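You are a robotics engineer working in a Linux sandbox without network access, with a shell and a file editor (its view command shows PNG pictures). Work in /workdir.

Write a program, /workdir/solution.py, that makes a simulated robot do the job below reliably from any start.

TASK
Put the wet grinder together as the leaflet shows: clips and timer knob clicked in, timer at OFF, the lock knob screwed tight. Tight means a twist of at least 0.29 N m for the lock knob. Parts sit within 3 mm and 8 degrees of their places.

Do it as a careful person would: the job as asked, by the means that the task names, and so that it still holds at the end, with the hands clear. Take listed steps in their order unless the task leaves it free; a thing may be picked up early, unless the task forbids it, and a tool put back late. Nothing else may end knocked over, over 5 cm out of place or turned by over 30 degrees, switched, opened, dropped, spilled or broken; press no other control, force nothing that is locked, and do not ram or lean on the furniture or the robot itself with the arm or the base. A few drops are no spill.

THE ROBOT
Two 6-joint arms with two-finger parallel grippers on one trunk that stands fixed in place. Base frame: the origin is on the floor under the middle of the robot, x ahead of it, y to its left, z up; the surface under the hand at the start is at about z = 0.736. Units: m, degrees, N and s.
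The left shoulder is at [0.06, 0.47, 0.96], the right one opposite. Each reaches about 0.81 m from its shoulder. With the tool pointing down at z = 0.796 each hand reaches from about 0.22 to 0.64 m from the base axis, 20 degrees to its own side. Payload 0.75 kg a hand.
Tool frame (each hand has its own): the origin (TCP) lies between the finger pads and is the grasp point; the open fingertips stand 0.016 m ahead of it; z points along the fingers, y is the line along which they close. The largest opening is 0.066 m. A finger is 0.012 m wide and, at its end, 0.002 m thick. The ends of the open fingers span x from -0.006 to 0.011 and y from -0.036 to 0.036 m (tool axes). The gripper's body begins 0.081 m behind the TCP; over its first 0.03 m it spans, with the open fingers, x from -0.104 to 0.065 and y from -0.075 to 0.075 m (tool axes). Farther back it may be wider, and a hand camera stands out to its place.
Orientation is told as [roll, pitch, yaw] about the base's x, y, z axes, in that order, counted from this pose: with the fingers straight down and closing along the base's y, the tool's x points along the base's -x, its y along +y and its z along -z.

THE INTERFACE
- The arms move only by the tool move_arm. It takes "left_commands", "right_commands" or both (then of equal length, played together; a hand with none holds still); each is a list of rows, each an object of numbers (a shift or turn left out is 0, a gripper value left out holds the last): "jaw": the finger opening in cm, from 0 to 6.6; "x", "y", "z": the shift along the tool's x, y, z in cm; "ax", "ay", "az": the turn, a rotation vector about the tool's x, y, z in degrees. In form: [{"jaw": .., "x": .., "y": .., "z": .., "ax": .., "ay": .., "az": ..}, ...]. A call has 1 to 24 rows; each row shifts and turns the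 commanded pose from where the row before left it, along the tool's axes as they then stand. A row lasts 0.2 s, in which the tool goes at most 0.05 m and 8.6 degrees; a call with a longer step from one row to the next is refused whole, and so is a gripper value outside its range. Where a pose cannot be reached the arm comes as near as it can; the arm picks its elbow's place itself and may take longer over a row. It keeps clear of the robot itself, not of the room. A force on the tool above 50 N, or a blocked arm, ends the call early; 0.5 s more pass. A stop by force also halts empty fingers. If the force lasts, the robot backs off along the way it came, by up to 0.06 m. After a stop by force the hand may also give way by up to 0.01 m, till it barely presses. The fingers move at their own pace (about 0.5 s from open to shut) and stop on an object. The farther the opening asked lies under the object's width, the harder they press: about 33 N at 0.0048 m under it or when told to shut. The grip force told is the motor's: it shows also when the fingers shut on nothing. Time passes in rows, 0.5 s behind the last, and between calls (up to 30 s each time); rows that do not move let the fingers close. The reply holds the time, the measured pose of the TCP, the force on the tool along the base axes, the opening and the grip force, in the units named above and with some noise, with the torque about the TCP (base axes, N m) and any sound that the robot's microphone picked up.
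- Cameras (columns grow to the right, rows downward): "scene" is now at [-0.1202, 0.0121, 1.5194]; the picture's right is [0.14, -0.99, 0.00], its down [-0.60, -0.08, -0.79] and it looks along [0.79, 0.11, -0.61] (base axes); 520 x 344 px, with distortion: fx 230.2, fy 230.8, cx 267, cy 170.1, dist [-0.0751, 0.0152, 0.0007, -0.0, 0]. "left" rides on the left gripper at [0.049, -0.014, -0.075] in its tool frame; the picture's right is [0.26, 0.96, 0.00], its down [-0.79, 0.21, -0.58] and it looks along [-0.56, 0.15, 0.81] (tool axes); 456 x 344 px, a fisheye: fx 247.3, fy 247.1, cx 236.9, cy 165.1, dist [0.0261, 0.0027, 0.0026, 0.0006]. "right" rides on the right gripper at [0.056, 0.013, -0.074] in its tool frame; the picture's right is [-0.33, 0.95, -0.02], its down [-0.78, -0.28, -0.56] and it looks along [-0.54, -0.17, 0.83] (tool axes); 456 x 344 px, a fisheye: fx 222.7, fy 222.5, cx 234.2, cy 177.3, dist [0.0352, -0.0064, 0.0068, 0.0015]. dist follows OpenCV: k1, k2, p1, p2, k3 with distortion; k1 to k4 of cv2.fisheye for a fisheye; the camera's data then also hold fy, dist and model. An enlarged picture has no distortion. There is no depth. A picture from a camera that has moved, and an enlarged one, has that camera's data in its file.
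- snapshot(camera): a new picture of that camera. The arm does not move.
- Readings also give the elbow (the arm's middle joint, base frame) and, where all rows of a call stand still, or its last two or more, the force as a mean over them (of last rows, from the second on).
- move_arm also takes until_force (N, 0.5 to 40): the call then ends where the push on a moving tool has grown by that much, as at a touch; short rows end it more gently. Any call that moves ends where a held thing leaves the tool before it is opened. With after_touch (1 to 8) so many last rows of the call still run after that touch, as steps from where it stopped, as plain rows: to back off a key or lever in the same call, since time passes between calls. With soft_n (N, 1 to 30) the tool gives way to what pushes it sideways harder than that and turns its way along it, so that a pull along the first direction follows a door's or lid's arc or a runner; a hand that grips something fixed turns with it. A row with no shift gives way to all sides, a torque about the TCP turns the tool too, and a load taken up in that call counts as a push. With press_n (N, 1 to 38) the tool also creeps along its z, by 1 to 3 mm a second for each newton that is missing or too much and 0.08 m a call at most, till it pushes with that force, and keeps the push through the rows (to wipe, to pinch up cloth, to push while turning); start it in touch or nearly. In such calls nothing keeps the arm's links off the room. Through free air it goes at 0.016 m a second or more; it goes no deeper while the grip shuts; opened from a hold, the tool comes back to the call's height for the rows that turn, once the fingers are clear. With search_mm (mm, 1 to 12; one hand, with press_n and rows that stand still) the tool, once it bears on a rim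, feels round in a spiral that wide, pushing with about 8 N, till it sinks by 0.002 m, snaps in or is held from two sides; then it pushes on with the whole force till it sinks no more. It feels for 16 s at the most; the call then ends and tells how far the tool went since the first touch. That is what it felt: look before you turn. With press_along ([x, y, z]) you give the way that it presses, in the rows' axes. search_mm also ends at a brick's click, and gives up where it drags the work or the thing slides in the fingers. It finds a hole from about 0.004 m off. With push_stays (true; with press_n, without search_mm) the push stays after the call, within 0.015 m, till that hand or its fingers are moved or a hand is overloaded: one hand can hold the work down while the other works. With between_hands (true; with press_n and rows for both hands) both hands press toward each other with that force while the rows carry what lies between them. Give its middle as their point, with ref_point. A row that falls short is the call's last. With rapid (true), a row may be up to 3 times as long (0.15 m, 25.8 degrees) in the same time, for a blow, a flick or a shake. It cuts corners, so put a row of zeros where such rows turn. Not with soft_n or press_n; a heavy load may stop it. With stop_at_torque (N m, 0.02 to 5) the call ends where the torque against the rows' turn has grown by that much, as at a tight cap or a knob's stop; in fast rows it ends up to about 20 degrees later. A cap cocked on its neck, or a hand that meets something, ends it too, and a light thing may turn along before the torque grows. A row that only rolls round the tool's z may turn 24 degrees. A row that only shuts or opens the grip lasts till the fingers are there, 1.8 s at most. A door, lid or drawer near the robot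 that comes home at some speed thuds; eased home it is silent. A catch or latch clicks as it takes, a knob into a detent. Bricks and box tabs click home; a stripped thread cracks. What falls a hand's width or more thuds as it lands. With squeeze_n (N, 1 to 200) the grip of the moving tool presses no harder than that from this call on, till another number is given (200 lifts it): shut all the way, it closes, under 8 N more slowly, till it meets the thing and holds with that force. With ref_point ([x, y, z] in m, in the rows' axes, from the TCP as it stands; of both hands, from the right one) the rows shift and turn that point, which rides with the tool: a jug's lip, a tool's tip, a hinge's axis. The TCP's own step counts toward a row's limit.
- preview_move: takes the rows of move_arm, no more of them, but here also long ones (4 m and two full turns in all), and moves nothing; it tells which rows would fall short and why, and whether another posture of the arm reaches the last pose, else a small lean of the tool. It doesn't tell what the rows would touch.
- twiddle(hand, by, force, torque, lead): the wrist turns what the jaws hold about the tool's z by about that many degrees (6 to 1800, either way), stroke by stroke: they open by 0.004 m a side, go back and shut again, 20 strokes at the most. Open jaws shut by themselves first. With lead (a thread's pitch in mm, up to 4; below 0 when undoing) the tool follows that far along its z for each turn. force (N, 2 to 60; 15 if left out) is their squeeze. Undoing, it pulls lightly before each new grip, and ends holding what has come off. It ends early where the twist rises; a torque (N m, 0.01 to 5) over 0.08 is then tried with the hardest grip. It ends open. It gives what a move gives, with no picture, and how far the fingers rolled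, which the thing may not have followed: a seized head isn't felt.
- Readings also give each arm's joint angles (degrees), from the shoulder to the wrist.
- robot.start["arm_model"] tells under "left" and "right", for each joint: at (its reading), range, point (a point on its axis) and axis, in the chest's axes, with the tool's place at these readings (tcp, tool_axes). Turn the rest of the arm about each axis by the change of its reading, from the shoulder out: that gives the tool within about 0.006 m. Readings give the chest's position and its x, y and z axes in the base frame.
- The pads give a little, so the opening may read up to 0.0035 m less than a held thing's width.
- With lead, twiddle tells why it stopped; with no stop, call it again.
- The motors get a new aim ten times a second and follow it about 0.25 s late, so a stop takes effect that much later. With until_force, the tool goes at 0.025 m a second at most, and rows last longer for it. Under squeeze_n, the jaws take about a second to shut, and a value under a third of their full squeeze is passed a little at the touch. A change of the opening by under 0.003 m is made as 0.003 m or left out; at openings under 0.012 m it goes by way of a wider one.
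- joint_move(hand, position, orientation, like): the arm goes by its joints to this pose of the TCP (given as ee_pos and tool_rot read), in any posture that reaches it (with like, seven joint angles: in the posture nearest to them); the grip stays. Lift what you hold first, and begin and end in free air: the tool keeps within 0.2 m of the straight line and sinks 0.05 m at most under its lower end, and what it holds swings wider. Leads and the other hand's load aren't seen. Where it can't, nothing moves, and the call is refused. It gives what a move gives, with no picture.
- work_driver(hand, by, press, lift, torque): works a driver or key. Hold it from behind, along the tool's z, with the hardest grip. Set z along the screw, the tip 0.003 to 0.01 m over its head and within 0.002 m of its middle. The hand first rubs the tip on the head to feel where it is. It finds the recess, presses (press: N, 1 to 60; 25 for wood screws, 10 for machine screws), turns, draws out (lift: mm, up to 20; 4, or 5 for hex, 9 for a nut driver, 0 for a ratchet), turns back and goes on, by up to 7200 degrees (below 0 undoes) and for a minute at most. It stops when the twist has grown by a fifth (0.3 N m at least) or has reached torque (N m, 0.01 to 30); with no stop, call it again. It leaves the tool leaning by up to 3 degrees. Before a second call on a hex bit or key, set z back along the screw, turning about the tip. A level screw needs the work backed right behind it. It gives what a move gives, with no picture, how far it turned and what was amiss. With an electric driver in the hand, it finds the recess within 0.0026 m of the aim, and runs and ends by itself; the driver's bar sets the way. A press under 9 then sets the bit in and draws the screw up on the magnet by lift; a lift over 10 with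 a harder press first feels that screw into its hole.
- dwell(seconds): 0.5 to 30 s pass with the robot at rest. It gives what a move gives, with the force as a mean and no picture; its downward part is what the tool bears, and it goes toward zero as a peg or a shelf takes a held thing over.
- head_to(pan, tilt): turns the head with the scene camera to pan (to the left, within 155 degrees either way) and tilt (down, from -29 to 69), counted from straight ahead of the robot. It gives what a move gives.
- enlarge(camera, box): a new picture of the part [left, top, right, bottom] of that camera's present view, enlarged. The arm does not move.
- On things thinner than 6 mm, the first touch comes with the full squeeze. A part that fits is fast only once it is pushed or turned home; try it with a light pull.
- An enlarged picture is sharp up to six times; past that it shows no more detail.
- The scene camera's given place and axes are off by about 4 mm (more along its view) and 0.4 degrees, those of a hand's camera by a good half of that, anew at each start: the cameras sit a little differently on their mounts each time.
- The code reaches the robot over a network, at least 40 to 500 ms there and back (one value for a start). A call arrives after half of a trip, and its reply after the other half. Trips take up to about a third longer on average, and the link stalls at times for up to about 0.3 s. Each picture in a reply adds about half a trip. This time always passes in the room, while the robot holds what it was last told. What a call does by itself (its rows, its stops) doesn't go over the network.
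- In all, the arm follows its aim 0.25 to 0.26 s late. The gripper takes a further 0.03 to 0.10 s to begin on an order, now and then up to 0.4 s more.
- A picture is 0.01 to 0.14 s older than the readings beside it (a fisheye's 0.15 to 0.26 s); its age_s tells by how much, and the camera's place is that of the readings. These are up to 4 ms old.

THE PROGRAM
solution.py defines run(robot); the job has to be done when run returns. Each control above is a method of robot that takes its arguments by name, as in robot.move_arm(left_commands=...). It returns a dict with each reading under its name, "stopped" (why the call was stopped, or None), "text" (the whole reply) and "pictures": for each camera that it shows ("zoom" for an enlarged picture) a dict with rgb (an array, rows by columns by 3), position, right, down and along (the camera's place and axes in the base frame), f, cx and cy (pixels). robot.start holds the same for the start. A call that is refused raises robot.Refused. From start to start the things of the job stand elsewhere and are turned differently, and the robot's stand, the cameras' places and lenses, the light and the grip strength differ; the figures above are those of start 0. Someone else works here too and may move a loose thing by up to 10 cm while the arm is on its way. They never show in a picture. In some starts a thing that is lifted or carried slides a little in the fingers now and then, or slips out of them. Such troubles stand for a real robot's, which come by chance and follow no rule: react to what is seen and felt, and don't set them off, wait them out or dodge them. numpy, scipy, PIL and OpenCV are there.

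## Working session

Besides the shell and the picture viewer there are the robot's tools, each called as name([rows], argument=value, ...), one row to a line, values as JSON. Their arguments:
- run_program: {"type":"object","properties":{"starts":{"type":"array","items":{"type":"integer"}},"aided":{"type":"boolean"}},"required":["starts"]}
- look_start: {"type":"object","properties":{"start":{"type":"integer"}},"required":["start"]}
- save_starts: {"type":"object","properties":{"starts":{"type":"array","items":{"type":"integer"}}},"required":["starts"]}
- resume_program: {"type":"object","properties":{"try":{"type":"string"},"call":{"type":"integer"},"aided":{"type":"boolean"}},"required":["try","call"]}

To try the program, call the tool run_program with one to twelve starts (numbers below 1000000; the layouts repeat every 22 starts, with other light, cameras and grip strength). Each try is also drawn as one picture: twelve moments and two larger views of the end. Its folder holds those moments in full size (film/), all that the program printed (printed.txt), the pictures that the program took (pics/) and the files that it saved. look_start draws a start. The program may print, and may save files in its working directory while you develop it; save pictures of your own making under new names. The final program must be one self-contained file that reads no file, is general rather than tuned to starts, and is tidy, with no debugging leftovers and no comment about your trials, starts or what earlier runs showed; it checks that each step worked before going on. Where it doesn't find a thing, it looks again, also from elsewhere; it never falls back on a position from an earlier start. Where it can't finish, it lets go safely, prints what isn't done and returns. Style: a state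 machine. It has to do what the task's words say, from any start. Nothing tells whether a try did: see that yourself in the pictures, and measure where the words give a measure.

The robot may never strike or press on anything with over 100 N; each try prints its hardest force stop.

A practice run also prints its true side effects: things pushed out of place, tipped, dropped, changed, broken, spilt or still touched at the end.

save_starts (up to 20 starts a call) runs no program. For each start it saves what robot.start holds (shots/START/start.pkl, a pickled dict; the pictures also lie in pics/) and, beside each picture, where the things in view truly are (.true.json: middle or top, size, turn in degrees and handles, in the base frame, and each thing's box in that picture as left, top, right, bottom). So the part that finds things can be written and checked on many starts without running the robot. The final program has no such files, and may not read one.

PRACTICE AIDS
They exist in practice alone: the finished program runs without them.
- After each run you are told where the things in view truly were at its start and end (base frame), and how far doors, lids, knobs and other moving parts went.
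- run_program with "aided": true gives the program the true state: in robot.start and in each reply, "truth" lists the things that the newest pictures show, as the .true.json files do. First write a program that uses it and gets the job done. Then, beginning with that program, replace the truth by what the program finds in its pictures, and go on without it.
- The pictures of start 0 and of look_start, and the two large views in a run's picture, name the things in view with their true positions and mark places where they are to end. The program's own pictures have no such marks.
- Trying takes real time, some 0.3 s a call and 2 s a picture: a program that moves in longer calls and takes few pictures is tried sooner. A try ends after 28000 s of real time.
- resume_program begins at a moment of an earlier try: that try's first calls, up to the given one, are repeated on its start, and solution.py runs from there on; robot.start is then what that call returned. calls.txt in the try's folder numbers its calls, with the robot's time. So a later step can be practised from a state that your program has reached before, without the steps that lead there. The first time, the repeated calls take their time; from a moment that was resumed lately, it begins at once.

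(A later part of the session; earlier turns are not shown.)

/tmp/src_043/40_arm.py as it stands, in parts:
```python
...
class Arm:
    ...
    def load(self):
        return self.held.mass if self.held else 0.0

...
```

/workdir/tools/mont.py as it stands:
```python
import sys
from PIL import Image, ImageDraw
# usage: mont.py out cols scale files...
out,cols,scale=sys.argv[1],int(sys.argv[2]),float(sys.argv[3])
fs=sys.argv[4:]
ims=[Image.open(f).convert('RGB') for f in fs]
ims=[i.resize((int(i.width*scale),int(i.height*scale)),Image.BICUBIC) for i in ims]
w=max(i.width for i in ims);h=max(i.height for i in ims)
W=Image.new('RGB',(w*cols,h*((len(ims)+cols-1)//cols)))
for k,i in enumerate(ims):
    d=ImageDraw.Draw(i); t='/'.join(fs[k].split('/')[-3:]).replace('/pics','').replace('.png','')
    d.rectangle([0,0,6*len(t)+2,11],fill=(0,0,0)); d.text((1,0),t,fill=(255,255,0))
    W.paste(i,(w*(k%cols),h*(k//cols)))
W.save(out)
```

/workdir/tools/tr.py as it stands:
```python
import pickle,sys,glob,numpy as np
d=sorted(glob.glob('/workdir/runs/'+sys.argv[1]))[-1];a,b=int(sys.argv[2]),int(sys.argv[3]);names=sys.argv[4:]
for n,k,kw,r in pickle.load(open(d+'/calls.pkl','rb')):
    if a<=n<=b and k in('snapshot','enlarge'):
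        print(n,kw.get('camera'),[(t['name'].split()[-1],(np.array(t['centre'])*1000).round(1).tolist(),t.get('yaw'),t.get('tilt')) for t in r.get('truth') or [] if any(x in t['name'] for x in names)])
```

run_program(starts=[1,2,3,4,6,7,8,10,11,22], aided=true)

```text
start 1: the program ran to its end; ended at 1050 s after 591 calls; force stops 3, the hardest at 50 N; side effects: none; picture: runs/043_start1/film.png
truly, at the start (base frame, m): grinder motor base middle [0.552, 0.001, 0.847], turned 101.0 degrees; drive coupling middle [0.389, -0.302, 0.754], turned -85.0 degrees; grinder drum middle [0.405, 0.322, 0.793], turned 167.0 degrees; seal collar middle [0.489, -0.312, 0.753], turned 4.0 degrees; roller cradle middle [0.688, -0.251, 0.78], turned -126.0 degrees; roller stone middle [0.552, -0.254, 0.776], turned -76.0 degrees; batter wiper middle [0.709, -0.368, 0.769], turned 136.0 degrees; roller stone middle [0.573, -0.351, 0.775], turned 104.0 degrees; batter wiper middle [0.587, -0.411, 0.769], turned 87.0 degrees; thrust washer middle [0.439, -0.411, 0.752], turned 4.0 degrees; drum cover middle [0.682, 0.271, 0.761], turned 150.0 degrees; axle clip middle [0.443, -0.353, 0.753], turned -46.0 degrees; axle clip middle [0.545, -0.443, 0.753], turned 51.0 degrees; lock knob middle [0.438, -0.49, 0.762], turned 125.0 degrees; timer knob middle [0.508, -0.374, 0.76], turned 121.0 degrees; parts board middle [0.572, -0.347, 0.745], turned -76.0 degrees
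truly, at the end (base frame, m): grinder motor base middle [0.462, -0.014, 0.847], turned 101.0 degrees; grinder drum middle [0.441, -0.018, 0.877], turned 114.0 degrees; roller cradle middle [0.442, -0.018, 0.885], turned -80.0 degrees; roller stone middle [0.433, 0.027, 0.873], turned -79.0 degrees; batter wiper middle [0.503, -0.007, 0.882], turned -80.0 degrees; roller stone middle [0.45, -0.063, 0.873], turned -79.0 degrees; batter wiper middle [0.38, -0.029, 0.882], turned 100.0 degrees; pressure sleeve middle [0.441, -0.018, 0.927], turned -172.0 degrees; thrust washer middle [0.441, -0.018, 0.941], turned 97.0 degrees; drum cover middle [0.442, -0.018, 0.928], turned 117.0 degrees; axle clip middle [0.455, -0.09, 0.892], turned 101.0 degrees; axle clip middle [0.428, 0.055, 0.892], turned -80.0 degrees; lock knob middle [0.442, -0.018, 0.96], turned 44.0 degrees; timer knob middle [0.548, 0.069, 0.835], turned 100.0 degrees
the left arm was stopped: stopped in row 15 (left hand): the force on the tool passed its limit at 50 N (the readings are from after the stop); the commanded pose is now the measured one
the right arm was stopped: stopped in row 7 (right hand): the force on the tool passed its limit at 50 N (the readings are from after the stop); the commanded pose is now the measured one
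The grinder is put together.
left: []

start 2: the program ran to its end; ended at 1040 s after 520 calls; force stops 0; side effects: none; picture: runs/043_start2/film.png
truly, at the start (base frame, m): grinder motor base middle [0.48, 0.014, 0.843], turned -76.0 degrees; drive coupling middle [0.381, -0.2, 0.754], turned 27.0 degrees; grinder drum middle [0.37, 0.306, 0.792], turned -174.0 degrees; seal collar middle [0.484, -0.307, 0.753], turned 82.0 degrees; roller cradle middle [0.668, -0.265, 0.779], turned 63.0 degrees; roller stone middle [0.556, -0.18, 0.775], turned 118.0 degrees; batter wiper middle [0.662, -0.382, 0.768], turned -79.0 degrees; roller stone middle [0.556, -0.313, 0.775], turned -90.0 degrees; batter wiper middle [0.536, -0.388, 0.768], turned 55.0 degrees; pressure sleeve middle [0.497, 0.421, 0.758], turned -69.0 degrees; thrust washer middle [0.409, -0.269, 0.752], turned 30.0 degrees; drum cover middle [0.641, 0.303, 0.761], turned -139.0 degrees; axle clip middle [0.449, -0.212, 0.759], turned 47.0 degrees; axle clip middle [0.505, -0.254, 0.753], turned 51.0 degrees; lock knob middle [0.424, -0.411, 0.761], turned -63.0 degrees; timer knob middle [0.459, -0.361, 0.76], turned 51.0 degrees
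truly, at the end (base frame, m): grinder motor base middle [0.407, -0.002, 0.843], turned -77.0 degrees; grinder drum middle [0.428, 0.002, 0.871], turned -170.0 degrees; roller cradle middle [0.428, 0.002, 0.879], turned 102.0 degrees; roller stone middle [0.437, -0.041, 0.868], turned 102.0 degrees; batter wiper middle [0.487, 0.015, 0.876], turned -78.0 degrees; roller stone middle [0.418, 0.045, 0.868], turned 102.0 degrees; batter wiper middle [0.369, -0.011, 0.876], turned 103.0 degrees; pressure sleeve middle [0.427, 0.002, 0.919], turned -88.0 degrees; thrust washer middle [0.427, 0.002, 0.933], turned 89.0 degrees; drum cover middle [0.428, 0.003, 0.92], turned -174.0 degrees; axle clip middle [0.413, 0.072, 0.886], turned -80.0 degrees; axle clip middle [0.442, -0.067, 0.886], turned 102.0 degrees; lock knob middle [0.427, 0.002, 0.95], turned -89.0 degrees; timer knob middle [0.327, -0.083, 0.831], turned -77.0 degrees
the drum does not go into its place
The grinder is put together.
left: []

start 3: the program ran to its end; ended at 1632 s after 767 calls; force stops 0; side effects: none; picture: runs/043_start3/film.png
truly, at the start (base frame, m): grinder motor base middle [0.494, 0.064, 0.842], turned -95.0 degrees; drive coupling middle [0.353, -0.15, 0.751], turned -120.0 degrees; grinder drum middle [0.415, 0.338, 0.788], turned 175.0 degrees; seal collar middle [0.431, -0.219, 0.75], turned 115.0 degrees; roller cradle middle [0.615, -0.176, 0.777], turned -112.0 degrees; roller stone middle [0.502, -0.141, 0.773], turned 90.0 degrees; batter wiper middle [0.636, -0.309, 0.766], turned -58.0 degrees; roller stone middle [0.506, -0.248, 0.773], turned 94.0 degrees; batter wiper middle [0.534, -0.322, 0.766], turned 124.0 degrees; pressure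 sleeve middle [0.606, 0.347, 0.754], turned -131.0 degrees; thrust washer middle [0.348, -0.293, 0.75], turned -64.0 degrees; drum cover middle [0.731, 0.309, 0.757], turned -74.0 degrees; axle clip middle [0.415, -0.151, 0.757], turned 103.0 degrees; axle clip middle [0.354, -0.235, 0.75], turned -158.0 degrees; lock knob middle [0.372, -0.386, 0.759], turned 3.0 degrees; timer knob middle [0.415, -0.281, 0.757], turned -51.0 degrees
truly, at the end (base frame, m): grinder motor base middle [0.417, 0.05, 0.842], turned -100.0 degrees; grinder drum middle [0.438, 0.046, 0.871], turned 141.0 degrees; roller cradle middle [0.438, 0.047, 0.879], turned -101.0 degrees; roller stone middle [0.429, 0.003, 0.867], turned -101.0 degrees; batter wiper middle [0.498, 0.035, 0.876], turned -101.0 degrees; roller stone middle [0.446, 0.093, 0.867], turned 79.0 degrees; batter wiper middle [0.378, 0.059, 0.876], turned 79.0 degrees; pressure sleeve middle [0.438, 0.047, 0.919], turned -170.0 degrees; thrust washer middle [0.438, 0.046, 0.933], turned -132.0 degrees; drum cover middle [0.438, 0.046, 0.92], turned -111.0 degrees; axle clip middle [0.424, -0.023, 0.885], turned 79.0 degrees; lock knob middle [0.438, 0.047, 0.951], turned 106.0 degrees; timer knob middle [0.311, 0.005, 0.83], turned -100.0 degrees
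the clip is not where it was
no good hold brings the clip to its place
SKIP clip
the timer knob does not go into its place
The grinder is put together.
left: []

start 4: the program ran to its end; ended at 1102 s after 567 calls; force stops 3, the hardest at 50 N; side effects: none; picture: runs/043_start4/film.png
truly, at the start (base frame, m): grinder motor base middle [0.493, 0.037, 0.844], turned -83.0 degrees; drive coupling middle [0.333, -0.192, 0.75], turned 93.0 degrees; grinder drum middle [0.396, 0.334, 0.788], turned 142.0 degrees; seal collar middle [0.449, -0.215, 0.75], turned 175.0 degrees; roller cradle middle [0.636, -0.195, 0.777], turned -54.0 degrees; roller stone middle [0.51, -0.176, 0.773], turned -80.0 degrees; batter wiper middle [0.627, -0.323, 0.766], turned 101.0 degrees; roller stone middle [0.525, -0.279, 0.772], turned 100.0 degrees; batter wiper middle [0.544, -0.372, 0.766], turned 122.0 degrees; thrust washer middle [0.378, -0.326, 0.749], turned -137.0 degrees; drum cover middle [0.696, 0.332, 0.756], turned 132.0 degrees; axle clip middle [0.425, -0.17, 0.756], turned -25.0 degrees; axle clip middle [0.356, -0.256, 0.75], turned -77.0 degrees; lock knob middle [0.405, -0.382, 0.759], turned -122.0 degrees; timer knob middle [0.442, -0.337, 0.757], turned 168.0 degrees; parts board middle [0.525, -0.274, 0.741], turned -80.0 degrees
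truly, at the end (base frame, m): grinder motor base middle [0.407, 0.006, 0.844], turned -87.0 degrees; grinder drum middle [0.429, 0.007, 0.874], turned 100.0 degrees; roller cradle middle [0.429, 0.007, 0.882], turned -87.0 degrees; roller stone middle [0.427, 0.053, 0.87], turned -88.0 degrees; batter wiper middle [0.492, 0.01, 0.879], turned -87.0 degrees; roller stone middle [0.43, -0.038, 0.87], turned 93.0 degrees; batter wiper middle [0.366, 0.005, 0.879], turned 93.0 degrees; pressure sleeve middle [0.429, 0.007, 0.924], turned 170.0 degrees; thrust washer middle [0.429, 0.007, 0.938], turned -165.0 degrees; drum cover middle [0.428, 0.007, 0.924], turned 89.0 degrees; axle clip middle [0.425, 0.081, 0.889], turned -90.0 degrees; axle clip middle [0.432, -0.067, 0.889], turned 97.0 degrees; lock knob middle [0.429, 0.008, 0.957], turned -3.0 degrees; timer knob middle [0.31, -0.063, 0.831], turned -86.0 degrees; parts board middle [0.512, 0.323, 0.739], turned -89.0 degrees
The grinder is put together.
left: []

start 6: the program ran to its end; ended at 1130 s after 529 calls; force stops 2, the hardest at 50 N; side effects: none; picture: runs/043_start6/film.png
truly, at the start (base frame, m): grinder motor base middle [0.469, 0.034, 0.851], turned -97.0 degrees; drive coupling middle [0.359, -0.156, 0.76], turned -79.0 degrees; grinder drum middle [0.37, 0.333, 0.797], turned -3.0 degrees; seal collar middle [0.354, -0.204, 0.759], turned -84.0 degrees; roller cradle middle [0.626, -0.222, 0.786], turned 87.0 degrees; roller stone middle [0.517, -0.18, 0.781], turned 85.0 degrees; batter wiper middle [0.591, -0.354, 0.775], turned -31.0 degrees; roller stone middle [0.512, -0.263, 0.782], turned 73.0 degrees; batter wiper middle [0.514, -0.352, 0.775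], turned -151.0 degrees; pressure sleeve middle [0.52, 0.407, 0.763], turned -145.0 degrees; thrust washer middle [0.353, -0.278, 0.759], turned -29.0 degrees; drum cover middle [0.617, 0.299, 0.765], turned 138.0 degrees; axle clip middle [0.437, -0.161, 0.759], turned -45.0 degrees; axle clip middle [0.442, -0.289, 0.759], turned -41.0 degrees; lock knob middle [0.344, -0.393, 0.768], turned -172.0 degrees; timer knob middle [0.414, -0.326, 0.766], turned -5.0 degrees
truly, at the end (base frame, m): grinder motor base middle [0.396, 0.023, 0.851], turned -102.0 degrees; grinder drum middle [0.417, 0.018, 0.879], turned -50.0 degrees; roller cradle middle [0.416, 0.018, 0.888], turned 78.0 degrees; roller stone middle [0.425, 0.062, 0.876], turned 78.0 degrees; batter wiper middle [0.476, 0.005, 0.885], turned -102.0 degrees; roller stone middle [0.407, -0.025, 0.876], turned 78.0 degrees; batter wiper middle [0.357, 0.031, 0.885], turned 78.0 degrees; pressure sleeve middle [0.417, 0.019, 0.928], turned 166.0 degrees; thrust washer middle [0.417, 0.019, 0.942], turned 57.0 degrees; drum cover middle [0.417, 0.019, 0.929], turned 103.0 degrees; axle clip middle [0.431, 0.089, 0.894], turned -101.0 degrees; axle clip middle [0.401, -0.052, 0.894], turned 76.0 degrees; lock knob middle [0.417, 0.019, 0.96], turned -82.0 degrees; timer knob middle [0.288, -0.019, 0.838], turned -100.0 degrees; parts board middle [0.51, 0.322, 0.748], turned -90.0 degrees; parts board middle [0.509, -0.277, 0.751], turned -95.0 degrees
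the right arm was stopped: stopped in row 6 (right hand): the force on the tool passed its limit at 50 N (the readings are from after the stop); the commanded pose is now the measured one
the right arm was stopped: stopped in row 3 (right hand): the force on the tool passed its limit at 50 N (the readings are from after the stop); the commanded pose is now the measured one
the washer is not where it was
The grinder is put together.
left: []

start 7: the program ran to its end; ended at 1062 s after 580 calls; force stops 0; side effects: none; picture: runs/043_start7/film.png
truly, at the start (base frame, m): grinder motor base middle [0.574, 0.039, 0.842], turned 86.0 degrees; drive coupling middle [0.418, -0.191, 0.752], turned 61.0 degrees; grinder drum middle [0.397, 0.275, 0.79], turned 10.0 degrees; seal collar middle [0.416, -0.269, 0.751], turned 128.0 degrees; roller cradle middle [0.681, -0.268, 0.777], turned -81.0 degrees; roller stone middle [0.569, -0.224, 0.774], turned 89.0 degrees; batter wiper middle [0.676, -0.412, 0.767], turned 173.0 degrees; roller stone middle [0.555, -0.31, 0.773], turned 82.0 degrees; batter wiper middle [0.481, -0.332, 0.767], turned 49.0 degrees; pressure sleeve middle [0.529, 0.416, 0.756], turned -174.0 degrees; thrust washer middle [0.389, -0.3, 0.751], turned -71.0 degrees; drum cover middle [0.629, 0.339, 0.759], turned -143.0 degrees; axle clip middle [0.485, -0.211, 0.758], turned 34.0 degrees; axle clip middle [0.454, -0.224, 0.751], turned 52.0 degrees; lock knob middle [0.401, -0.381, 0.76], turned 76.0 degrees; timer knob middle [0.447, -0.352, 0.758], turned -13.0 degrees
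truly, at the end (base frame, m): grinder motor base middle [0.443, -0.008, 0.842], turned 87.0 degrees; grinder drum middle [0.422, -0.007, 0.87], turned -48.0 degrees; roller cradle middle [0.422, -0.007, 0.878], turned -90.0 degrees; roller stone middle [0.422, 0.034, 0.867], turned 90.0 degrees; batter wiper middle [0.362, -0.007, 0.875], turned 89.0 degrees; roller stone middle [0.422, -0.05, 0.867], turned 90.0 degrees; batter wiper middle [0.482, -0.007, 0.875], turned -90.0 degrees; pressure sleeve middle [0.529, 0.416, 0.756], turned -174.0 degrees; thrust washer middle [0.423, -0.006, 0.913], turned -88.0 degrees; drum cover middle [0.422, -0.007, 0.918], turned 175.0 degrees; axle clip middle [0.422, -0.077, 0.885], turned 91.0 degrees; axle clip middle [0.422, 0.064, 0.885], turned -88.0 degrees; lock knob middle [0.423, -0.007, 0.949], turned -55.0 degrees; timer knob middle [0.541, 0.049, 0.83], turned 87.0 degrees
the sleeve is not where it was
the sleeve is not where it was
the sleeve lies another way
the fingers did not get hold of the sleeve
no good hold brings the sleeve to its place
SKIP sleeve
The grinder is put together.
left: []

start 8: the program ran to its end; ended at 1355 s after 681 calls; force stops 10, the hardest at 50 N; side effects: none; picture: runs/043_start8/film.png
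truly, at the start (base frame, m): grinder motor base middle [0.497, 0.112, 0.855], turned -98.0 degrees; drive coupling middle [0.358, -0.126, 0.761], turned 24.0 degrees; grinder drum middle [0.321, 0.399, 0.8], turned -99.0 degrees; seal collar middle [0.336, -0.192, 0.76], turned -81.0 degrees; roller cradle middle [0.645, -0.142, 0.788], turned -169.0 degrees; roller stone middle [0.516, -0.098, 0.783], turned 95.0 degrees; batter wiper middle [0.595, -0.259, 0.777], turned -146.0 degrees; roller stone middle [0.526, -0.195, 0.783], turned -85.0 degrees; batter wiper middle [0.518, -0.266, 0.777], turned -89.0 degrees; pressure sleeve middle [0.507, 0.493, 0.765], turned 1.0 degrees; thrust washer middle [0.346, -0.24, 0.76], turned 54.0 degrees; drum cover middle [0.624, 0.417, 0.768], turned 46.0 degrees; axle clip middle [0.441, -0.11, 0.767], turned 23.0 degrees; axle clip middle [0.435, -0.148, 0.76], turned 124.0 degrees; lock knob middle [0.372, -0.323, 0.77], turned -164.0 degrees; timer knob middle [0.42, -0.249, 0.768], turned 15.0 degrees
truly, at the end (base frame, m): grinder motor base middle [0.384, 0.095, 0.855], turned -99.0 degrees; grinder drum middle [0.405, 0.092, 0.884], turned -72.0 degrees; roller cradle middle [0.405, 0.092, 0.893], turned 81.0 degrees; roller stone middle [0.398, 0.045, 0.881], turned -99.0 degrees; batter wiper middle [0.467, 0.082, 0.89], turned -99.0 degrees; roller stone middle [0.412, 0.137, 0.881], turned 81.0 degrees; batter wiper middle [0.343, 0.102, 0.89], turned 81.0 degrees; pressure sleeve middle [0.507, 0.493, 0.765], turned 1.0 degrees; thrust washer middle [0.405, 0.092, 0.929], turned -22.0 degrees; drum cover middle [0.404, 0.093, 0.935], turned 8.0 degrees; axle clip middle [0.28, 0.07, 0.833], turned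 -120.0 degrees; axle clip middle [0.417, 0.164, 0.9], turned -95.0 degrees; lock knob middle [0.405, 0.092, 0.967], turned 171.0 degrees; timer knob middle [0.341, -0.099, 0.768], turned -29.0 degrees; parts board middle [0.493, 0.403, 0.751], turned -85.0 degrees
dings are from after the stop); the commanded pose is now the measured one
the right arm was stopped: stopped in row 13 (right hand): the force on the tool passed its limit at 50 N (the readings are from after the stop); the commanded pose is now the measured one
the right arm was stopped: stopped in row 5 (right hand): the force on the tool passed its limit at 50 N (the readings are from after the stop); the commanded pose is now the measured one
the right arm was stopped: stopped in row 3 (right hand): the force on the tool passed its limit at 50 N (the readings are from after the stop); the commanded pose is now the measured one
the right arm was stopped: stopped in row 4 (right hand): the force on the tool passed its limit at 50 N (the readings are from after the stop); the commanded pose is now the measured one
the left arm was stopped: stopped in row 16 (left hand): the force on the tool passed its limit at 50 N (the readings are from after the stop); the commanded pose is now the measured one
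the left arm was stopped: stopped in row 16 (left hand): the force on the tool passed its limit at 50 N (the readings are from after the stop); the commanded pose is now the measured one
the left arm was stopped: stopped in row 17 (left hand): the force on the tool passed its limit at 50 N (the readings are from after the stop); the commanded pose is now the measured one
the left arm was stopped: stopped in row 17 (left hand): the force on the tool passed its limit at 50 N (the readings are from after the stop); the commanded pose is now the measured one
the left arm was stopped: stopped in row 16 (left hand): the force on the tool passed its limit at 50 N (the readings are from after the stop); the commanded pose is now the measured one
SKIP clip
no good hold brings the sleeve to its place
no good hold brings the sleeve to its place
no good hold brings the sleeve to its place
no good hold brings the sleeve to its place
no good hold brings the sleeve to its place
SKIP sleeve
the fingers did not get hold of the washer
no good hold brings the washer to its place
no good hold brings the washer to its place
no good hold brings the washer to its place
no good hold brings the washer to its place
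SKIP washer
the timer knob does not go into its place
the timer knob does not go into its place
the timer knob does not go into its place
the timer knob does not go into its place
the timer knob does not go into its place
SKIP timer knob
The grinder is put together.
left: []

start 10: the program ran to its end; ended at 1225 s after 558 calls; force stops 1, the hardest at 50 N; side effects: none; picture: runs/043_start10/film.png
truly, at the start (base frame, m): grinder motor base middle [0.532, -0.067, 0.852], turned -90.0 degrees; drive coupling middle [0.289, -0.261, 0.758], turned -79.0 degrees; grinder drum middle [0.417, 0.165, 0.796], turned -160.0 degrees; seal collar middle [0.399, -0.34, 0.757], turned -58.0 degrees; roller cradle middle [0.587, -0.307, 0.784], turned -89.0 degrees; roller stone middle [0.476, -0.287, 0.78], turned 92.0 degrees; batter wiper middle [0.575, -0.447, 0.773], turned -107.0 degrees; roller stone middle [0.48, -0.366, 0.78], turned 87.0 degrees; batter wiper middle [0.453, -0.462, 0.773], turned -15.0 degrees; pressure sleeve middle [0.542, 0.3, 0.761], turned -18.0 degrees; thrust washer middle [0.336, -0.428, 0.756], turned 48.0 degrees; drum cover middle [0.742, 0.2, 0.764], turned 23.0 degrees; axle clip middle [0.419, -0.266, 0.757], turned 96.0 degrees; axle clip middle [0.312, -0.387, 0.757], turned 136.0 degrees; lock knob middle [0.28, -0.474, 0.756], turned 120.0 degrees; timer knob middle [0.382, -0.433, 0.764], turned 40.0 degrees
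truly, at the end (base frame, m): grinder motor base middle [0.358, -0.141, 0.852], turned -101.0 degrees; grinder drum middle [0.379, -0.145, 0.882], turned -164.0 degrees; seal collar middle [0.379, -0.145, 0.891], turned -39.0 degrees; roller cradle middle [0.379, -0.145, 0.891], turned -101.0 degrees; roller stone middle [0.371, -0.188, 0.879], turned 79.0 degrees; batter wiper middle [0.441, -0.157, 0.888], turned -100.0 degrees; roller stone middle [0.387, -0.101, 0.879], turned -101.0 degrees; batter wiper middle [0.317, -0.133, 0.888], turned 79.0 degrees; pressure sleeve middle [0.379, -0.145, 0.933], turned -39.0 degrees; thrust washer middle [0.379, -0.145, 0.947], turned 24.0 degrees; drum cover middle [0.379, -0.145, 0.933], turned -25.0 degrees; axle clip middle [0.365, -0.219, 0.898], turned 76.0 degrees; axle clip middle [0.393, -0.072, 0.898], turned -101.0 degrees; lock knob middle [0.379, -0.145, 0.966], turned -12.0 degrees; timer knob middle [0.246, -0.186, 0.84], turned -100.0 degrees; parts board middle [0.478, -0.439, 0.749], turned -84.0 degrees
the right arm was stopped: stopped in row 15 (right hand): the force on the tool passed its limit at 50 N (the readings are from after the stop); the commanded pose is now the measured one
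the lock knob is not on the shaft
the lock knob is not on the shaft
the lock knob is not on the shaft
the lock knob is not on the shaft
the lock knob is not on the shaft
SKIP lock knob
the timer knob is not where it was
The grinder is put together.
left: []

start 11: the program ran to its end; ended at 1744 s after 1050 calls; force stops 1, the hardest at 50 N; side effects: wg clip1 on the floor; wg drum is still touched; wg lid is still touched; picture: runs/043_start11/film.png
truly, at the start (base frame, m): grinder motor base middle [0.596, -0.011, 0.853], turned -83.0 degrees; drive coupling middle [0.359, -0.193, 0.76], turned 165.0 degrees; grinder drum middle [0.48, 0.319, 0.799], turned -44.0 degrees; seal collar middle [0.349, -0.269, 0.759], turned 68.0 degrees; roller cradle middle [0.651, -0.256, 0.786], turned -149.0 degrees; roller stone middle [0.52, -0.213, 0.782], turned 90.0 degrees; batter wiper middle [0.603, -0.367, 0.776], turned -175.0 degrees; roller stone middle [0.519, -0.306, 0.782], turned 90.0 degrees; batter wiper middle [0.516, -0.383, 0.776], turned -80.0 degrees; thrust washer middle [0.374, -0.339, 0.759], turned -29.0 degrees; drum cover middle [0.725, 0.28, 0.767], turned -136.0 degrees; axle clip middle [0.45, -0.187, 0.759], turned 94.0 degrees; axle clip middle [0.416, -0.228, 0.759], turned 102.0 degrees; lock knob middle [0.354, -0.398, 0.768], turned -10.0 degrees; timer knob middle [0.431, -0.374, 0.766], turned 67.0 degrees; parts board middle [0.518, -0.302, 0.752], turned -90.0 degrees
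truly, at the end (base frame, m): grinder motor base middle [0.281, 0.128, 0.833], turned -54.0 degrees; grinder drum middle [0.272, 0.144, 0.864], turned -3.0 degrees; roller cradle middle [0.266, 0.145, 0.869], turned 153.0 degrees; roller stone middle [0.242, 0.159, 0.83], turned -27.0 degrees; batter wiper middle [0.249, 0.087, 0.855], turned 148.0 degrees; roller stone middle [0.302, 0.129, 0.888], turned -27.0 degrees; batter wiper middle [0.285, 0.203, 0.878], turned -22.0 degrees; drum cover middle [0.19, 0.186, 0.912], turned -140.0 degrees; axle clip middle [0.212, 0.17, 0.827], turned -27.0 degrees; lock knob middle [0.214, 0.149, 0.925], turned 32.0 degrees; timer knob middle [0.177, 0.13, 0.056], turned -62.0 degrees; parts board middle [0.518, -0.302, 0.752], turned -90.0 degrees
the stone does not go into its place
SKIP clip
the fingers did not get hold of the lock knob
the left arm was stopped: stopped in row 5 (left hand): the force on the tool passed its limit at 50 N (the readings are from after the stop); the commanded pose is now the measured one
the fingers did not get hold of the lock knob
the left arm was stopped: stopped in row 3 (left hand): the held thing left the tool; the commanded pose is now the measured one
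the lock knob is not to be seen
SKIP lock knob
the cover is not where it was
the cover is not to be seen
the timer knob is not where it was
the timer knob is not to be seen
the timer knob is not to be seen
the timer knob is not to be seen
the timer knob is not to be seen
SKIP timer knob
The grinder is put together.
left: []

start 22: the program ran to its end; ended at 1391 s after 617 calls; force stops 2, the hardest at 50 N; side effects: none; picture: runs/043_start22/film.png
truly, at the start (base frame, m): grinder motor base middle [0.596, 0.03, 0.845], turned -89.0 degrees; drive coupling middle [0.418, -0.153, 0.751], turned 49.0 degrees; grinder drum middle [0.5, 0.331, 0.791], turned 11.0 degrees; seal collar middle [0.384, -0.247, 0.75], turned -4.0 degrees; roller cradle middle [0.687, -0.236, 0.778], turned 76.0 degrees; roller stone middle [0.562, -0.151, 0.773], turned 152.0 degrees; batter wiper middle [0.704, -0.355, 0.767], turned 80.0 degrees; roller stone middle [0.557, -0.284, 0.773], turned 85.0 degrees; batter wiper middle [0.514, -0.353, 0.767], turned 113.0 degrees; thrust washer middle [0.4, -0.288, 0.75], turned -83.0 degrees; drum cover middle [0.767, 0.286, 0.759], turned -15.0 degrees; axle clip middle [0.44, -0.21, 0.75], turned 93.0 degrees; axle clip middle [0.478, -0.256, 0.75], turned -153.0 degrees; lock knob middle [0.419, -0.365, 0.76], turned -104.0 degrees; timer knob middle [0.45, -0.307, 0.758], turned 152.0 degrees; parts board middle [0.608, 0.317, 0.741], turned -94.0 degrees
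truly, at the end (base frame, m): grinder motor base middle [0.439, 0.018, 0.845], turned -92.0 degrees; grinder drum middle [0.46, 0.017, 0.875], turned 5.0 degrees; seal collar middle [0.46, 0.017, 0.883], turned -142.0 degrees; roller cradle middle [0.461, 0.017, 0.883], turned -90.0 degrees; roller stone middle [0.461, 0.062, 0.871], turned 90.0 degrees; batter wiper middle [0.397, 0.017, 0.88], turned 89.0 degrees; roller stone middle [0.46, -0.029, 0.871], turned -91.0 degrees; batter wiper middle [0.523, 0.017, 0.88], turned -91.0 degrees; pressure sleeve middle [0.46, 0.017, 0.925], turned 128.0 degrees; thrust washer middle [0.46, 0.017, 0.939], turned 13.0 degrees; drum cover middle [0.568, 0.115, 0.826], turned 108.0 degrees; axle clip middle [0.461, 0.091, 0.89], turned -90.0 degrees; axle clip middle [0.46, -0.057, 0.89], turned 89.0 degrees; lock knob middle [0.46, 0.017, 0.957], turned -18.0 degrees; timer knob middle [0.337, -0.042, 0.833], turned -92.0 degrees
the fingers did not get hold of the base
the lock knob is not where it was
The grinder is put together.
left: []
```

```bash
cd /workdir; grep -n "SKIP" runs/043_start11/log.txt; awk '/== choose washer/{f=1} f' runs/043_start11/log.txt | grep -v "width\|at grip" | cut -c1-165 | head -90 | tail -70
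```

```text
329:383 680s SKIP clip
565:715 1240s SKIP lock knob
806:1050 1744s SKIP timer knob
542 976s == align lock knob cpu 132
543 976s   look 11 base:0.63/30 crad:0.71/289 ston:0.12/77 lock:0.66/221  base[-1.9, -0.2, -0.6] lock[-1.0, 0.7, -1.2]
543 976s align [0.8, 1.6, 1.7, 0.0, -0.1, -0.6] [0.0, 0.0, -0.9, 0.4, -0.8, -0.2]
546 980s == start_thread lock knob cpu 134
549 985s   look 9 crad:0.65/326 ston:0.24/207 lock:0.51/221  lock[-1.0, 0.8, -0.7]
549 985s thread [0.6, -0.2, 5.5, -0.2, -0.8, -4.4]
549 985s == release lock knob cpu 134
553 991s   look 8 crad:0.51/204 ston:0.27/169 lock:0.76/214  lock[-0.8, 0.9, -0.5]
553 991s seated lock knob True [1.0, -0.1, 5.6, -0.1, 0.2, -4.4]
553 991s == choose lock knob cpu 135
553 991s == screw lock knob cpu 135
557 1001s   look 8 crad:0.42/57 ston:0.18/80 lock:0.81/211  lock[-0.5, 0.9, -0.6]
564 1013s   look 7 crad:0.65/358 lock:0.66/220  lock[-0.8, 0.9, -1.3]
564 1013s screw -110.1 -0.09 0.235 18 4.8
570 1027s   look 7 crad:0.64/356 lock:0.68/220  lock[-0.8, 0.8, -1.8]
570 1027s screw -109.7 0.035 0.27 18 4.3
576 1040s   look 7 crad:0.66/366 lock:0.69/220  lock[-0.9, 0.7, -1.0]
576 1040s screw -109.7 -0.01 0.265 18 4.0
581 1053s   look 7 crad:0.65/366 lock:0.66/220  lock[-0.7, 0.6, -1.4]
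581 1053s screw -109.6 -0.075 0.26 18 3.7
586 1065s   look 7 crad:0.64/370 ston:0.33/103 lock:0.66/220  lock[-1.8, 0.5, -0.8]
586 1065s screw -109.4 0.04 0.265 18 3.2
591 1078s   look 7 crad:0.64/375 lock:0.65/220  lock[-1.9, 0.5, -1.2]
591 1078s screw -109.8 -0.025 0.26 18 2.9
598 1093s   look 8 crad:0.64/397 lock:0.63/220  lock[-1.8, 0.7, -1.5]
598 1093s screw -109.9 0.0 0.26 18 2.5
601 1100s TROUBLE the fingers did not get hold of the lock knob
601 1100s == recover lock knob cpu 141
603 1103s TROUBLE the left arm was stopped: stopped in row 5 (left hand): the force on the tool passed its limit at 50 N (the readings are from after the stop); the 
603 1103s == recover lock knob cpu 141
608 1109s   look 9 base:0.01/184 drum:-0.05/393 crad:-0.04/185 ston:0.03/99 ston:0.12/86 clip:-0.11/29 wipe:0.17/39 wipe:0.11/51 wash:-0.10/41  base[-7.9, -90.0, -0.
608 1109s   look 9 base:0.11/182 drum:0.00/393 crad:0.08/182 ston:-0.00/97 ston:0.08/88 clip:-0.42/27 wipe:0.37/40 wipe:0.08/52 wash:0.02/41  base[-23.5, -108.7, -0.
608 1109s   look 9 base:0.77/159 crad:0.48/186  base[-2.1, -0.4, -0.5]
608 1109s == choose lock knob cpu 144
608 1109s == find lock knob cpu 144
609 1109s   look 9 base:0.77/159 crad:0.47/186 wipe:0.38/34  base[-2.3, -0.3, -0.4]
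614 1119s   look 11 base:0.74/114 crad:0.54/75 clip:0.32/16 wipe:0.36/41 cove:0.12/62  base[-2.1, -0.3, -0.4]
622 1130s   look 10 base:0.79/122 crad:0.49/112 ston:0.39/62 cove:-0.04/175 time:0.19/12  base[-2.2, -0.2, -0.3]
629 1136s   look 9 base:0.75/121 crad:0.43/83 ston:0.36/29 cove:0.21/61  base[-2.1, -0.2, -0.3]
636 1142s   look 5 base:0.70/81 crad:0.18/14 cove:0.07/117  base[-2.1, -0.1, -0.4]
640 1142s == choose lock knob cpu 153
640 1142s plan lock knob left 17.7 3.4 True 0.0
640 1142s == pick lock knob cpu 157
642 1152s   look 10 base:0.78/128 crad:0.64/293 lock:0.28/107  base[-2.0, -0.1, -0.5] lock[-84.8, -29.4, -101.2]
642 1152s   look 10 base:0.78/128 crad:0.64/293 lock:0.30/101  base[-1.9, -0.1, -0.5] lock[-83.9, -22.9, -100.3]
646 1158s TROUBLE the fingers did not get hold of the lock knob
646 1158s == recover lock knob cpu 158
648 1162s TROUBLE the left arm was stopped: stopped in row 3 (left hand): the held thing left the tool; the commanded pose is now the measured one
648 1162s == recover lock knob cpu 159
653 1168s   look 9 base:0.17/158 drum:0.03/337 crad:-0.00/157 ston:-0.00/100 ston:0.07/77 clip:-0.04/29 wipe:0.23/31 wipe:-0.06/49 wash:0.13/41  base[19.0, -28.1, -0
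653 1168s   look 9 base:0.79/158 crad:0.07/183 ston:-0.01/96 ston:-0.11/89 clip:-0.09/29 wipe:0.09/39 wipe:0.10/50  base[-1.6, -0.0, -0.4]
653 1168s == choose lock knob cpu 161
653 1168s == find lock knob cpu 161
654 1168s   look 9 base:0.79/158 crad:0.47/129 ston:0.33/69  base[-1.6, 0.0, -0.4]
658 1176s   look 10 base:0.76/133 crad:0.37/119 ston:0.38/63 cove:0.35/25  base[-1.6, 0.1, -0.4]
665 1181s   look 11 base:0.74/118 crad:0.41/61 ston:0.31/41 ston:0.35/43 wash:0.33/42 cove:0.04/77  base[-1.5, 0.1, -0.4]
673 1192s   look 10 base:0.81/121 crad:0.40/124 ston:0.24/53 cove:-0.01/120 time:0.26/19  base[-1.6, 0.1, -0.3]
680 1198s   look 10 base:0.70/119 crad:0.70/116 clip:0.30/11 wash:0.35/40 cove:0.11/107  base[-1.8, 0.1, -0.2]
687 1204s   look 3 cove:0.12/308 
690 1210s   look 7 base:0.69/78 crad:0.07/15 cove:0.06/117  base[-1.6, 0.2, -0.4]
698 1220s   look 9 base:0.85/204 crad:0.39/150 ston:0.21/99 wipe:0.30/17 cove:0.29/72  base[-1.5, 0.3, -0.4]
705 1226s   look 11 base:0.81/160 crad:0.45/94 wipe:0.36/43  base[-1.4, 0.3, -0.4]
709 1232s   look 0  
711 1235s   look 1  
711 1235s TROUBLE the lock knob is not to be seen
711 1235s == recover lock knob cpu 175
715 1240s   look 9 base:0.78/158 crad:0.44/129 ston:0.34/69 ston:0.34/75  base[-1.6, 0.2, -0.3]
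715 1240s == choose lock knob cpu 176
715 1240s == finish lock knob cpu 176
715 1240s SKIP lock knob
```

```bash
cd /workdir && awk '/== choose cover/{f=1} f' runs/043_start22/log.txt | cut -c1-175 | head -30; python tools/mont.py /tmp/m.png 4 0.8 runs/043_start{1,2,3,4,7,8,11,22}/leaflet.png
```

```text
570 1296s == choose cover cpu 137
570 1296s plan cover left 2.0 45.1 False 0.0
570 1296s == pick cover cpu 137
572 1304s   look 1 cove:0.69/477  cove[-3.7, 8.0, -0.5]
576 1310s at grip [2.1, -0.9, 1.1]
577 1312s width 54.5 53.3
578 1314s == carry cover cpu 138
579 1320s == align cover cpu 138
580 1320s   look 8 base:0.88/148 crad:0.43/114 ston:0.20/54 ston:0.30/60 clip:0.22/12 clip:0.38/20  base[-0.3, 3.7, 0.8]
581 1320s   look 1 cove:0.53/326  cove[-2.0, 5.5, 1.2]
581 1320s align [2.4, -2.5, -1.0, 0.1, 0.2, -0.1] [1.3, -0.3, -2.3, -0.3, -0.4, -0.2]
584 1327s == insert cover cpu 140
585 1330s insert 0 [-0.3, 2.7, -8.4] [1.3, -3.6, 5.6]
586 1331s insert 0 [-0.5, 0.4, -1.1] [1.7, -1.1, 7.6]
586 1331s == release cover cpu 140
590 1336s   look 4 cove:0.64/359 time:0.21/18  cove[-1.1, 4.3, 1.0]
590 1336s seated cover True [-1.0, 0.1, 0.1, -0.1, -0.2, -0.4]
590 1336s == choose cover cpu 141
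590 1336s == tick_off cover cpu 141
590 1336s == choose timer knob cpu 141
590 1336s plan timer knob right 0.353 15.3 False 0.0
590 1336s == pick timer knob cpu 141
594 1348s   look 1 time:0.67/182  time[4.2, 3.4, -0.1]
596 1351s at grip [0.4, 0.4, 1.0]
597 1353s width 10.5 10.7
598 1354s == carry timer knob cpu 142
599 1360s == align timer knob cpu 142
600 1360s   look 4 base:0.94/155 time:0.61/160  base[0.2, 3.9, 0.7] time[1.4, 3.0, 1.2]
600 1360s align [-1.3, 0.1, -3.3, 0.4, -2.7, -0.1] [0.2, -0.0, 0.1, -0.2, -2.3, -0.4]
601 1363s == insert timer knob cpu 142
```

View /tmp/m.png

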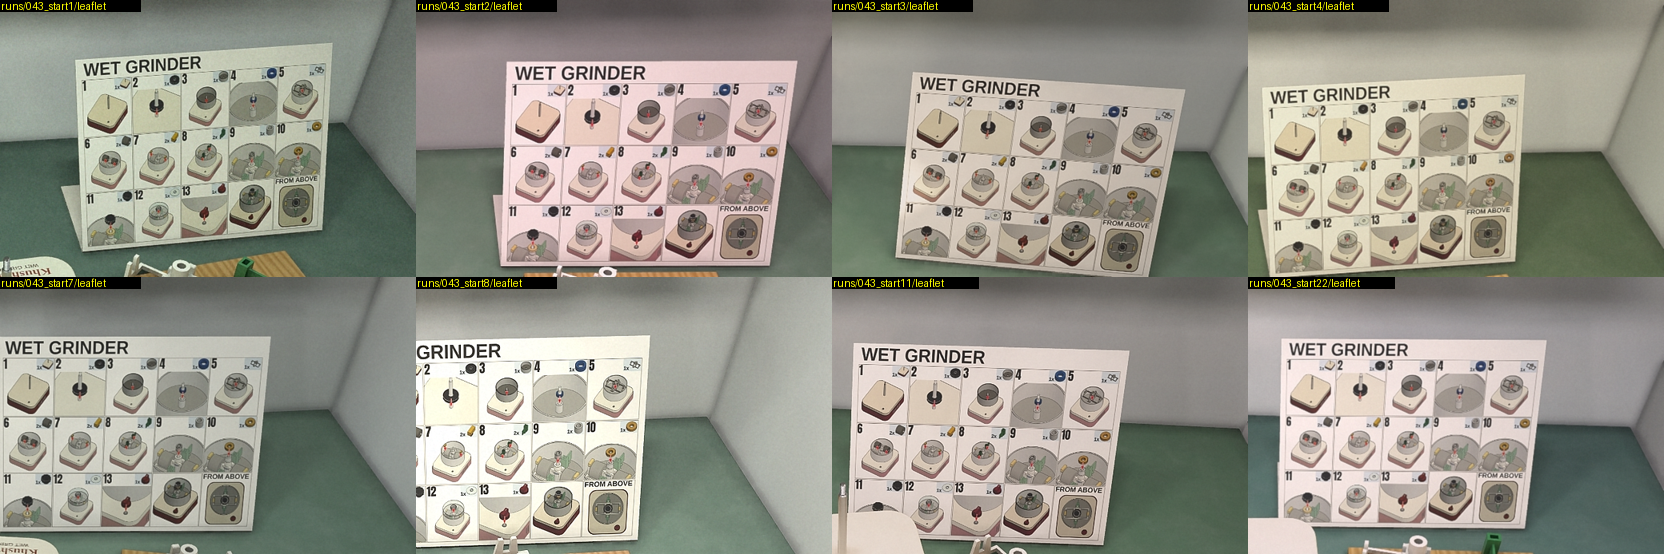

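```bash
cd /workdir && cat > tools/g.py <<'EOF'
import pickle,sys,glob
d='/workdir/runs/'+sys.argv[1];a,b=int(sys.argv[2]),int(sys.argv[3])
for n,k,kw,r in pickle.load(open(d+'/calls.pkl','rb')):
    if a<=n<=b and k not in('snapshot','enlarge'):
        s=kw.get('hand') or ('left' if 'left_commands' in kw else 'right');R=kw.get(s+'_commands',[])
        print(n,k[:4],s[0],len(R),'t',r['time_s'],r[s+'_ee_pos'],'jaw',[round(x['jaw'],2) for x in R if 'jaw' in x],kw.get('squeeze_n',''),'w',r[s+'_gripper_width'],'g',r[s+'_grip_force'],'F',r[s+'_contact_force'],(r['stopped'] or '')[11:70])
EOF
python tools/g.py 043_start11 590 607; python tools/g.py 043_start11 644 650; echo; python tools/g.py 043_start22 577 593; python tools/tr.py 043_start22 580 617 cover; python tools/mont.py /tmp/m.png 3 0.8 runs/043_start22/v58[01].jpg runs/043_start22/v590.jpg
```

```text
590 move l 1 t 1078.1 [0.4679, 0.0155, 0.9861] jaw [5.29]  w 0.0527 g 0.0 F [10.7, -8.0, 5.1] 
592 move l 18 t 1083.1 [0.4595, 0.0104, 0.9843] jaw []  w 0.0527 g 0.1 F [-13.8, 24.7, -5.9] 
593 move l 2 t 1084.2 [0.4592, 0.0102, 0.9834] jaw []  w 0.0527 g 0.1 F [-14.4, 24.6, -5.9] 
594 move l 2 t 1085.3 [0.4592, 0.01, 0.9834] jaw []  w 0.0527 g 0.0 F [-14.8, 24.8, -6.1] 
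595 move l 1 t 1086.7 [0.4591, 0.0091, 0.9832] jaw [0.0] 18 w 0.0386 g 15.6 F [-2.2, 1.8, 1.3] 
596 move l 18 t 1091.1 [0.4687, 0.0169, 0.9834] jaw []  w 0.0386 g 15.7 F [-24.5, 17.9, -1.0] 
597 move l 1 t 1092.6 [0.4683, 0.0164, 0.9839] jaw [5.29]  w 0.0525 g 0.0 F [11.6, -9.3, 6.1] 
599 move l 18 t 1097.7 [0.459, 0.0092, 0.9816] jaw []  w 0.0525 g 0.2 F [-13.3, 25.8, -5.0] 
600 move l 2 t 1098.8 [0.4601, 0.0075, 0.985] jaw []  w 0.0525 g 0.1 F [-9.6, 13.2, -7.4] 
601 move l 2 t 1099.8 [0.4587, 0.0107, 0.98] jaw []  w 0.0525 g 0.0 F [-3.2, 4.8, -8.0] 
602 move l 1 t 1100.9 [0.4589, 0.0102, 0.982] jaw [5.95]  w 0.0597 g 0.0 F [16.5, -28.7, 4.4] 
603 move l 17 t 1102.7 [0.463, 0.0829, 0.9958] jaw []  w 0.0604 g 2.9 F [-14.8, 21.5, -1.4] row 5 (left hand): the force on the tool passed its limit a
604 move l 1 t 1103.6 [0.4629, 0.0805, 0.9954] jaw [6.6]  w 0.066 g 1.2 F [-16.0, 23.9, -4.2] 
605 join l 0 t 1104.5 [0.4626, 0.0804, 0.9962] jaw []  w 0.0656 g 0.2 F [-9.0, 11.0, -6.2] 
606 move l 15 t 1108.2 [0.2511, 0.4384, 1.0835] jaw []  w 0.0656 g 0.1 F [9.6, -2.9, 6.7] 
607 join l 0 t 1109.0 [0.2514, 0.4383, 1.0824] jaw []  w 0.0656 g 0.1 F [0.9, 1.4, 5.8] 
644 move l 4 t 1156.1 [0.3908, 0.0686, 0.8824] jaw []  w 0.0529 g 0.2 F [5.3, -3.8, 6.4] 
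645 move l 2 t 1157.2 [0.3899, 0.0708, 0.8839] jaw []  w 0.0529 g 0.2 F [15.2, -20.6, -0.3] 
646 move l 1 t 1158.5 [0.3845, 0.0651, 0.8853] jaw [0.0] 200 w 0.007 g 32.9 F [11.2, -16.7, 0.2] 
647 move l 1 t 1159.5 [0.3881, 0.0687, 0.8856] jaw [1.4]  w 0.0151 g 4.1 F [6.9, -8.8, 0.2] 
648 move l 16 t 1161.6 [0.3866, 0.068, 0.9684] jaw []  w 0.0129 g 0.0 F [-3.1, 5.1, -1.4] row 3 (left hand): the held thing left the tool; the comman
649 move l 1 t 1162.6 [0.3866, 0.068, 0.9684] jaw [1.99]  w 0.0199 g 0.0 F [-2.9, 4.9, -2.4] 
650 join l 0 t 1163.6 [0.3865, 0.068, 0.9684] jaw []  w 0.0199 g 0.0 F [-3.7, 4.2, -3.9] 

577 move l 1 t 1312.5 [0.759, 0.2858, 0.7806] jaw [0.0] 200 w 0.0545 g 32.9 F [34.8, -8.9, -3.5] 
578 move l 4 t 1314.3 [0.7574, 0.2864, 0.8105] jaw []  w 0.0545 g 33.3 F [19.9, -6.3, -10.5] 
579 move l 20 t 1319.6 [0.4513, 0.0162, 1.0037] jaw []  w 0.0545 g 33.4 F [3.0, -2.0, 5.8] 
582 move l 2 t 1324.0 [0.4551, 0.0153, 1.0034] jaw []  w 0.0545 g 33.2 F [-11.3, 15.8, -5.2] 
583 move l 2 t 1325.5 [0.4544, 0.0141, 1.0045] jaw []  w 0.0545 g 32.8 F [-1.0, 0.9, 3.3] 
584 move l 2 t 1326.9 [0.4541, 0.0134, 1.0027] jaw []  w 0.0545 g 33.2 F [-6.5, 11.7, -2.8] 
585 move l 10 t 1329.9 [0.4531, 0.0158, 0.9612] jaw []  w 0.0545 g 33.3 F [1.3, -3.6, 5.6] 
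586 move l 3 t 1331.4 [0.4526, 0.0134, 0.9461] jaw []  w 0.0545 g 32.9 F [1.7, -1.1, 7.6] 
587 move l 2 t 1332.8 [0.4527, 0.0137, 0.9458] jaw []  w 0.0545 g 32.8 F [-2.3, 1.4, -3.1] 
588 move l 1 t 1334.5 [0.4532, 0.0139, 0.9462] jaw [6.03]  w 0.0605 g 0.1 F [1.0, -3.7, -1.0] 
589 move l 4 t 1336.3 [0.454, 0.0147, 0.9857] jaw []  w 0.0605 g 0.0 F [0.0, -0.4, -9.1] 
591 move l 17 t 1342.7 [0.2545, 0.437, 1.0774] jaw []  w 0.0605 g 0.0 F [10.1, -3.4, 5.0] 
592 join l 0 t 1343.9 [0.2541, 0.4364, 1.0771] jaw []  w 0.0605 g 0.1 F [-5.7, 0.6, -5.4] 
593 move r 13 t 1347.5 [0.4549, -0.3059, 0.8123] jaw [2.47]  w 0.0251 g 0.0 F [-12.1, -6.7, 4.0] 
580 scene [('cover', [460.0, 18.0, 981.0], -34.0, 0)]
581 left [('cover', [460.0, 18.0, 981.0], -34.0, 0)]
590 left [('cover', [461.0, 17.0, 925.0], -36.0, 0)]
594 right [('cover', [461.0, 17.0, 925.0], -36.0, 0)]
600 right [('cover', [461.0, 17.0, 925.0], -36.0, 0)]
614 right [('cover', [568.0, 115.0, 826.0], 108.0, 65)]
```

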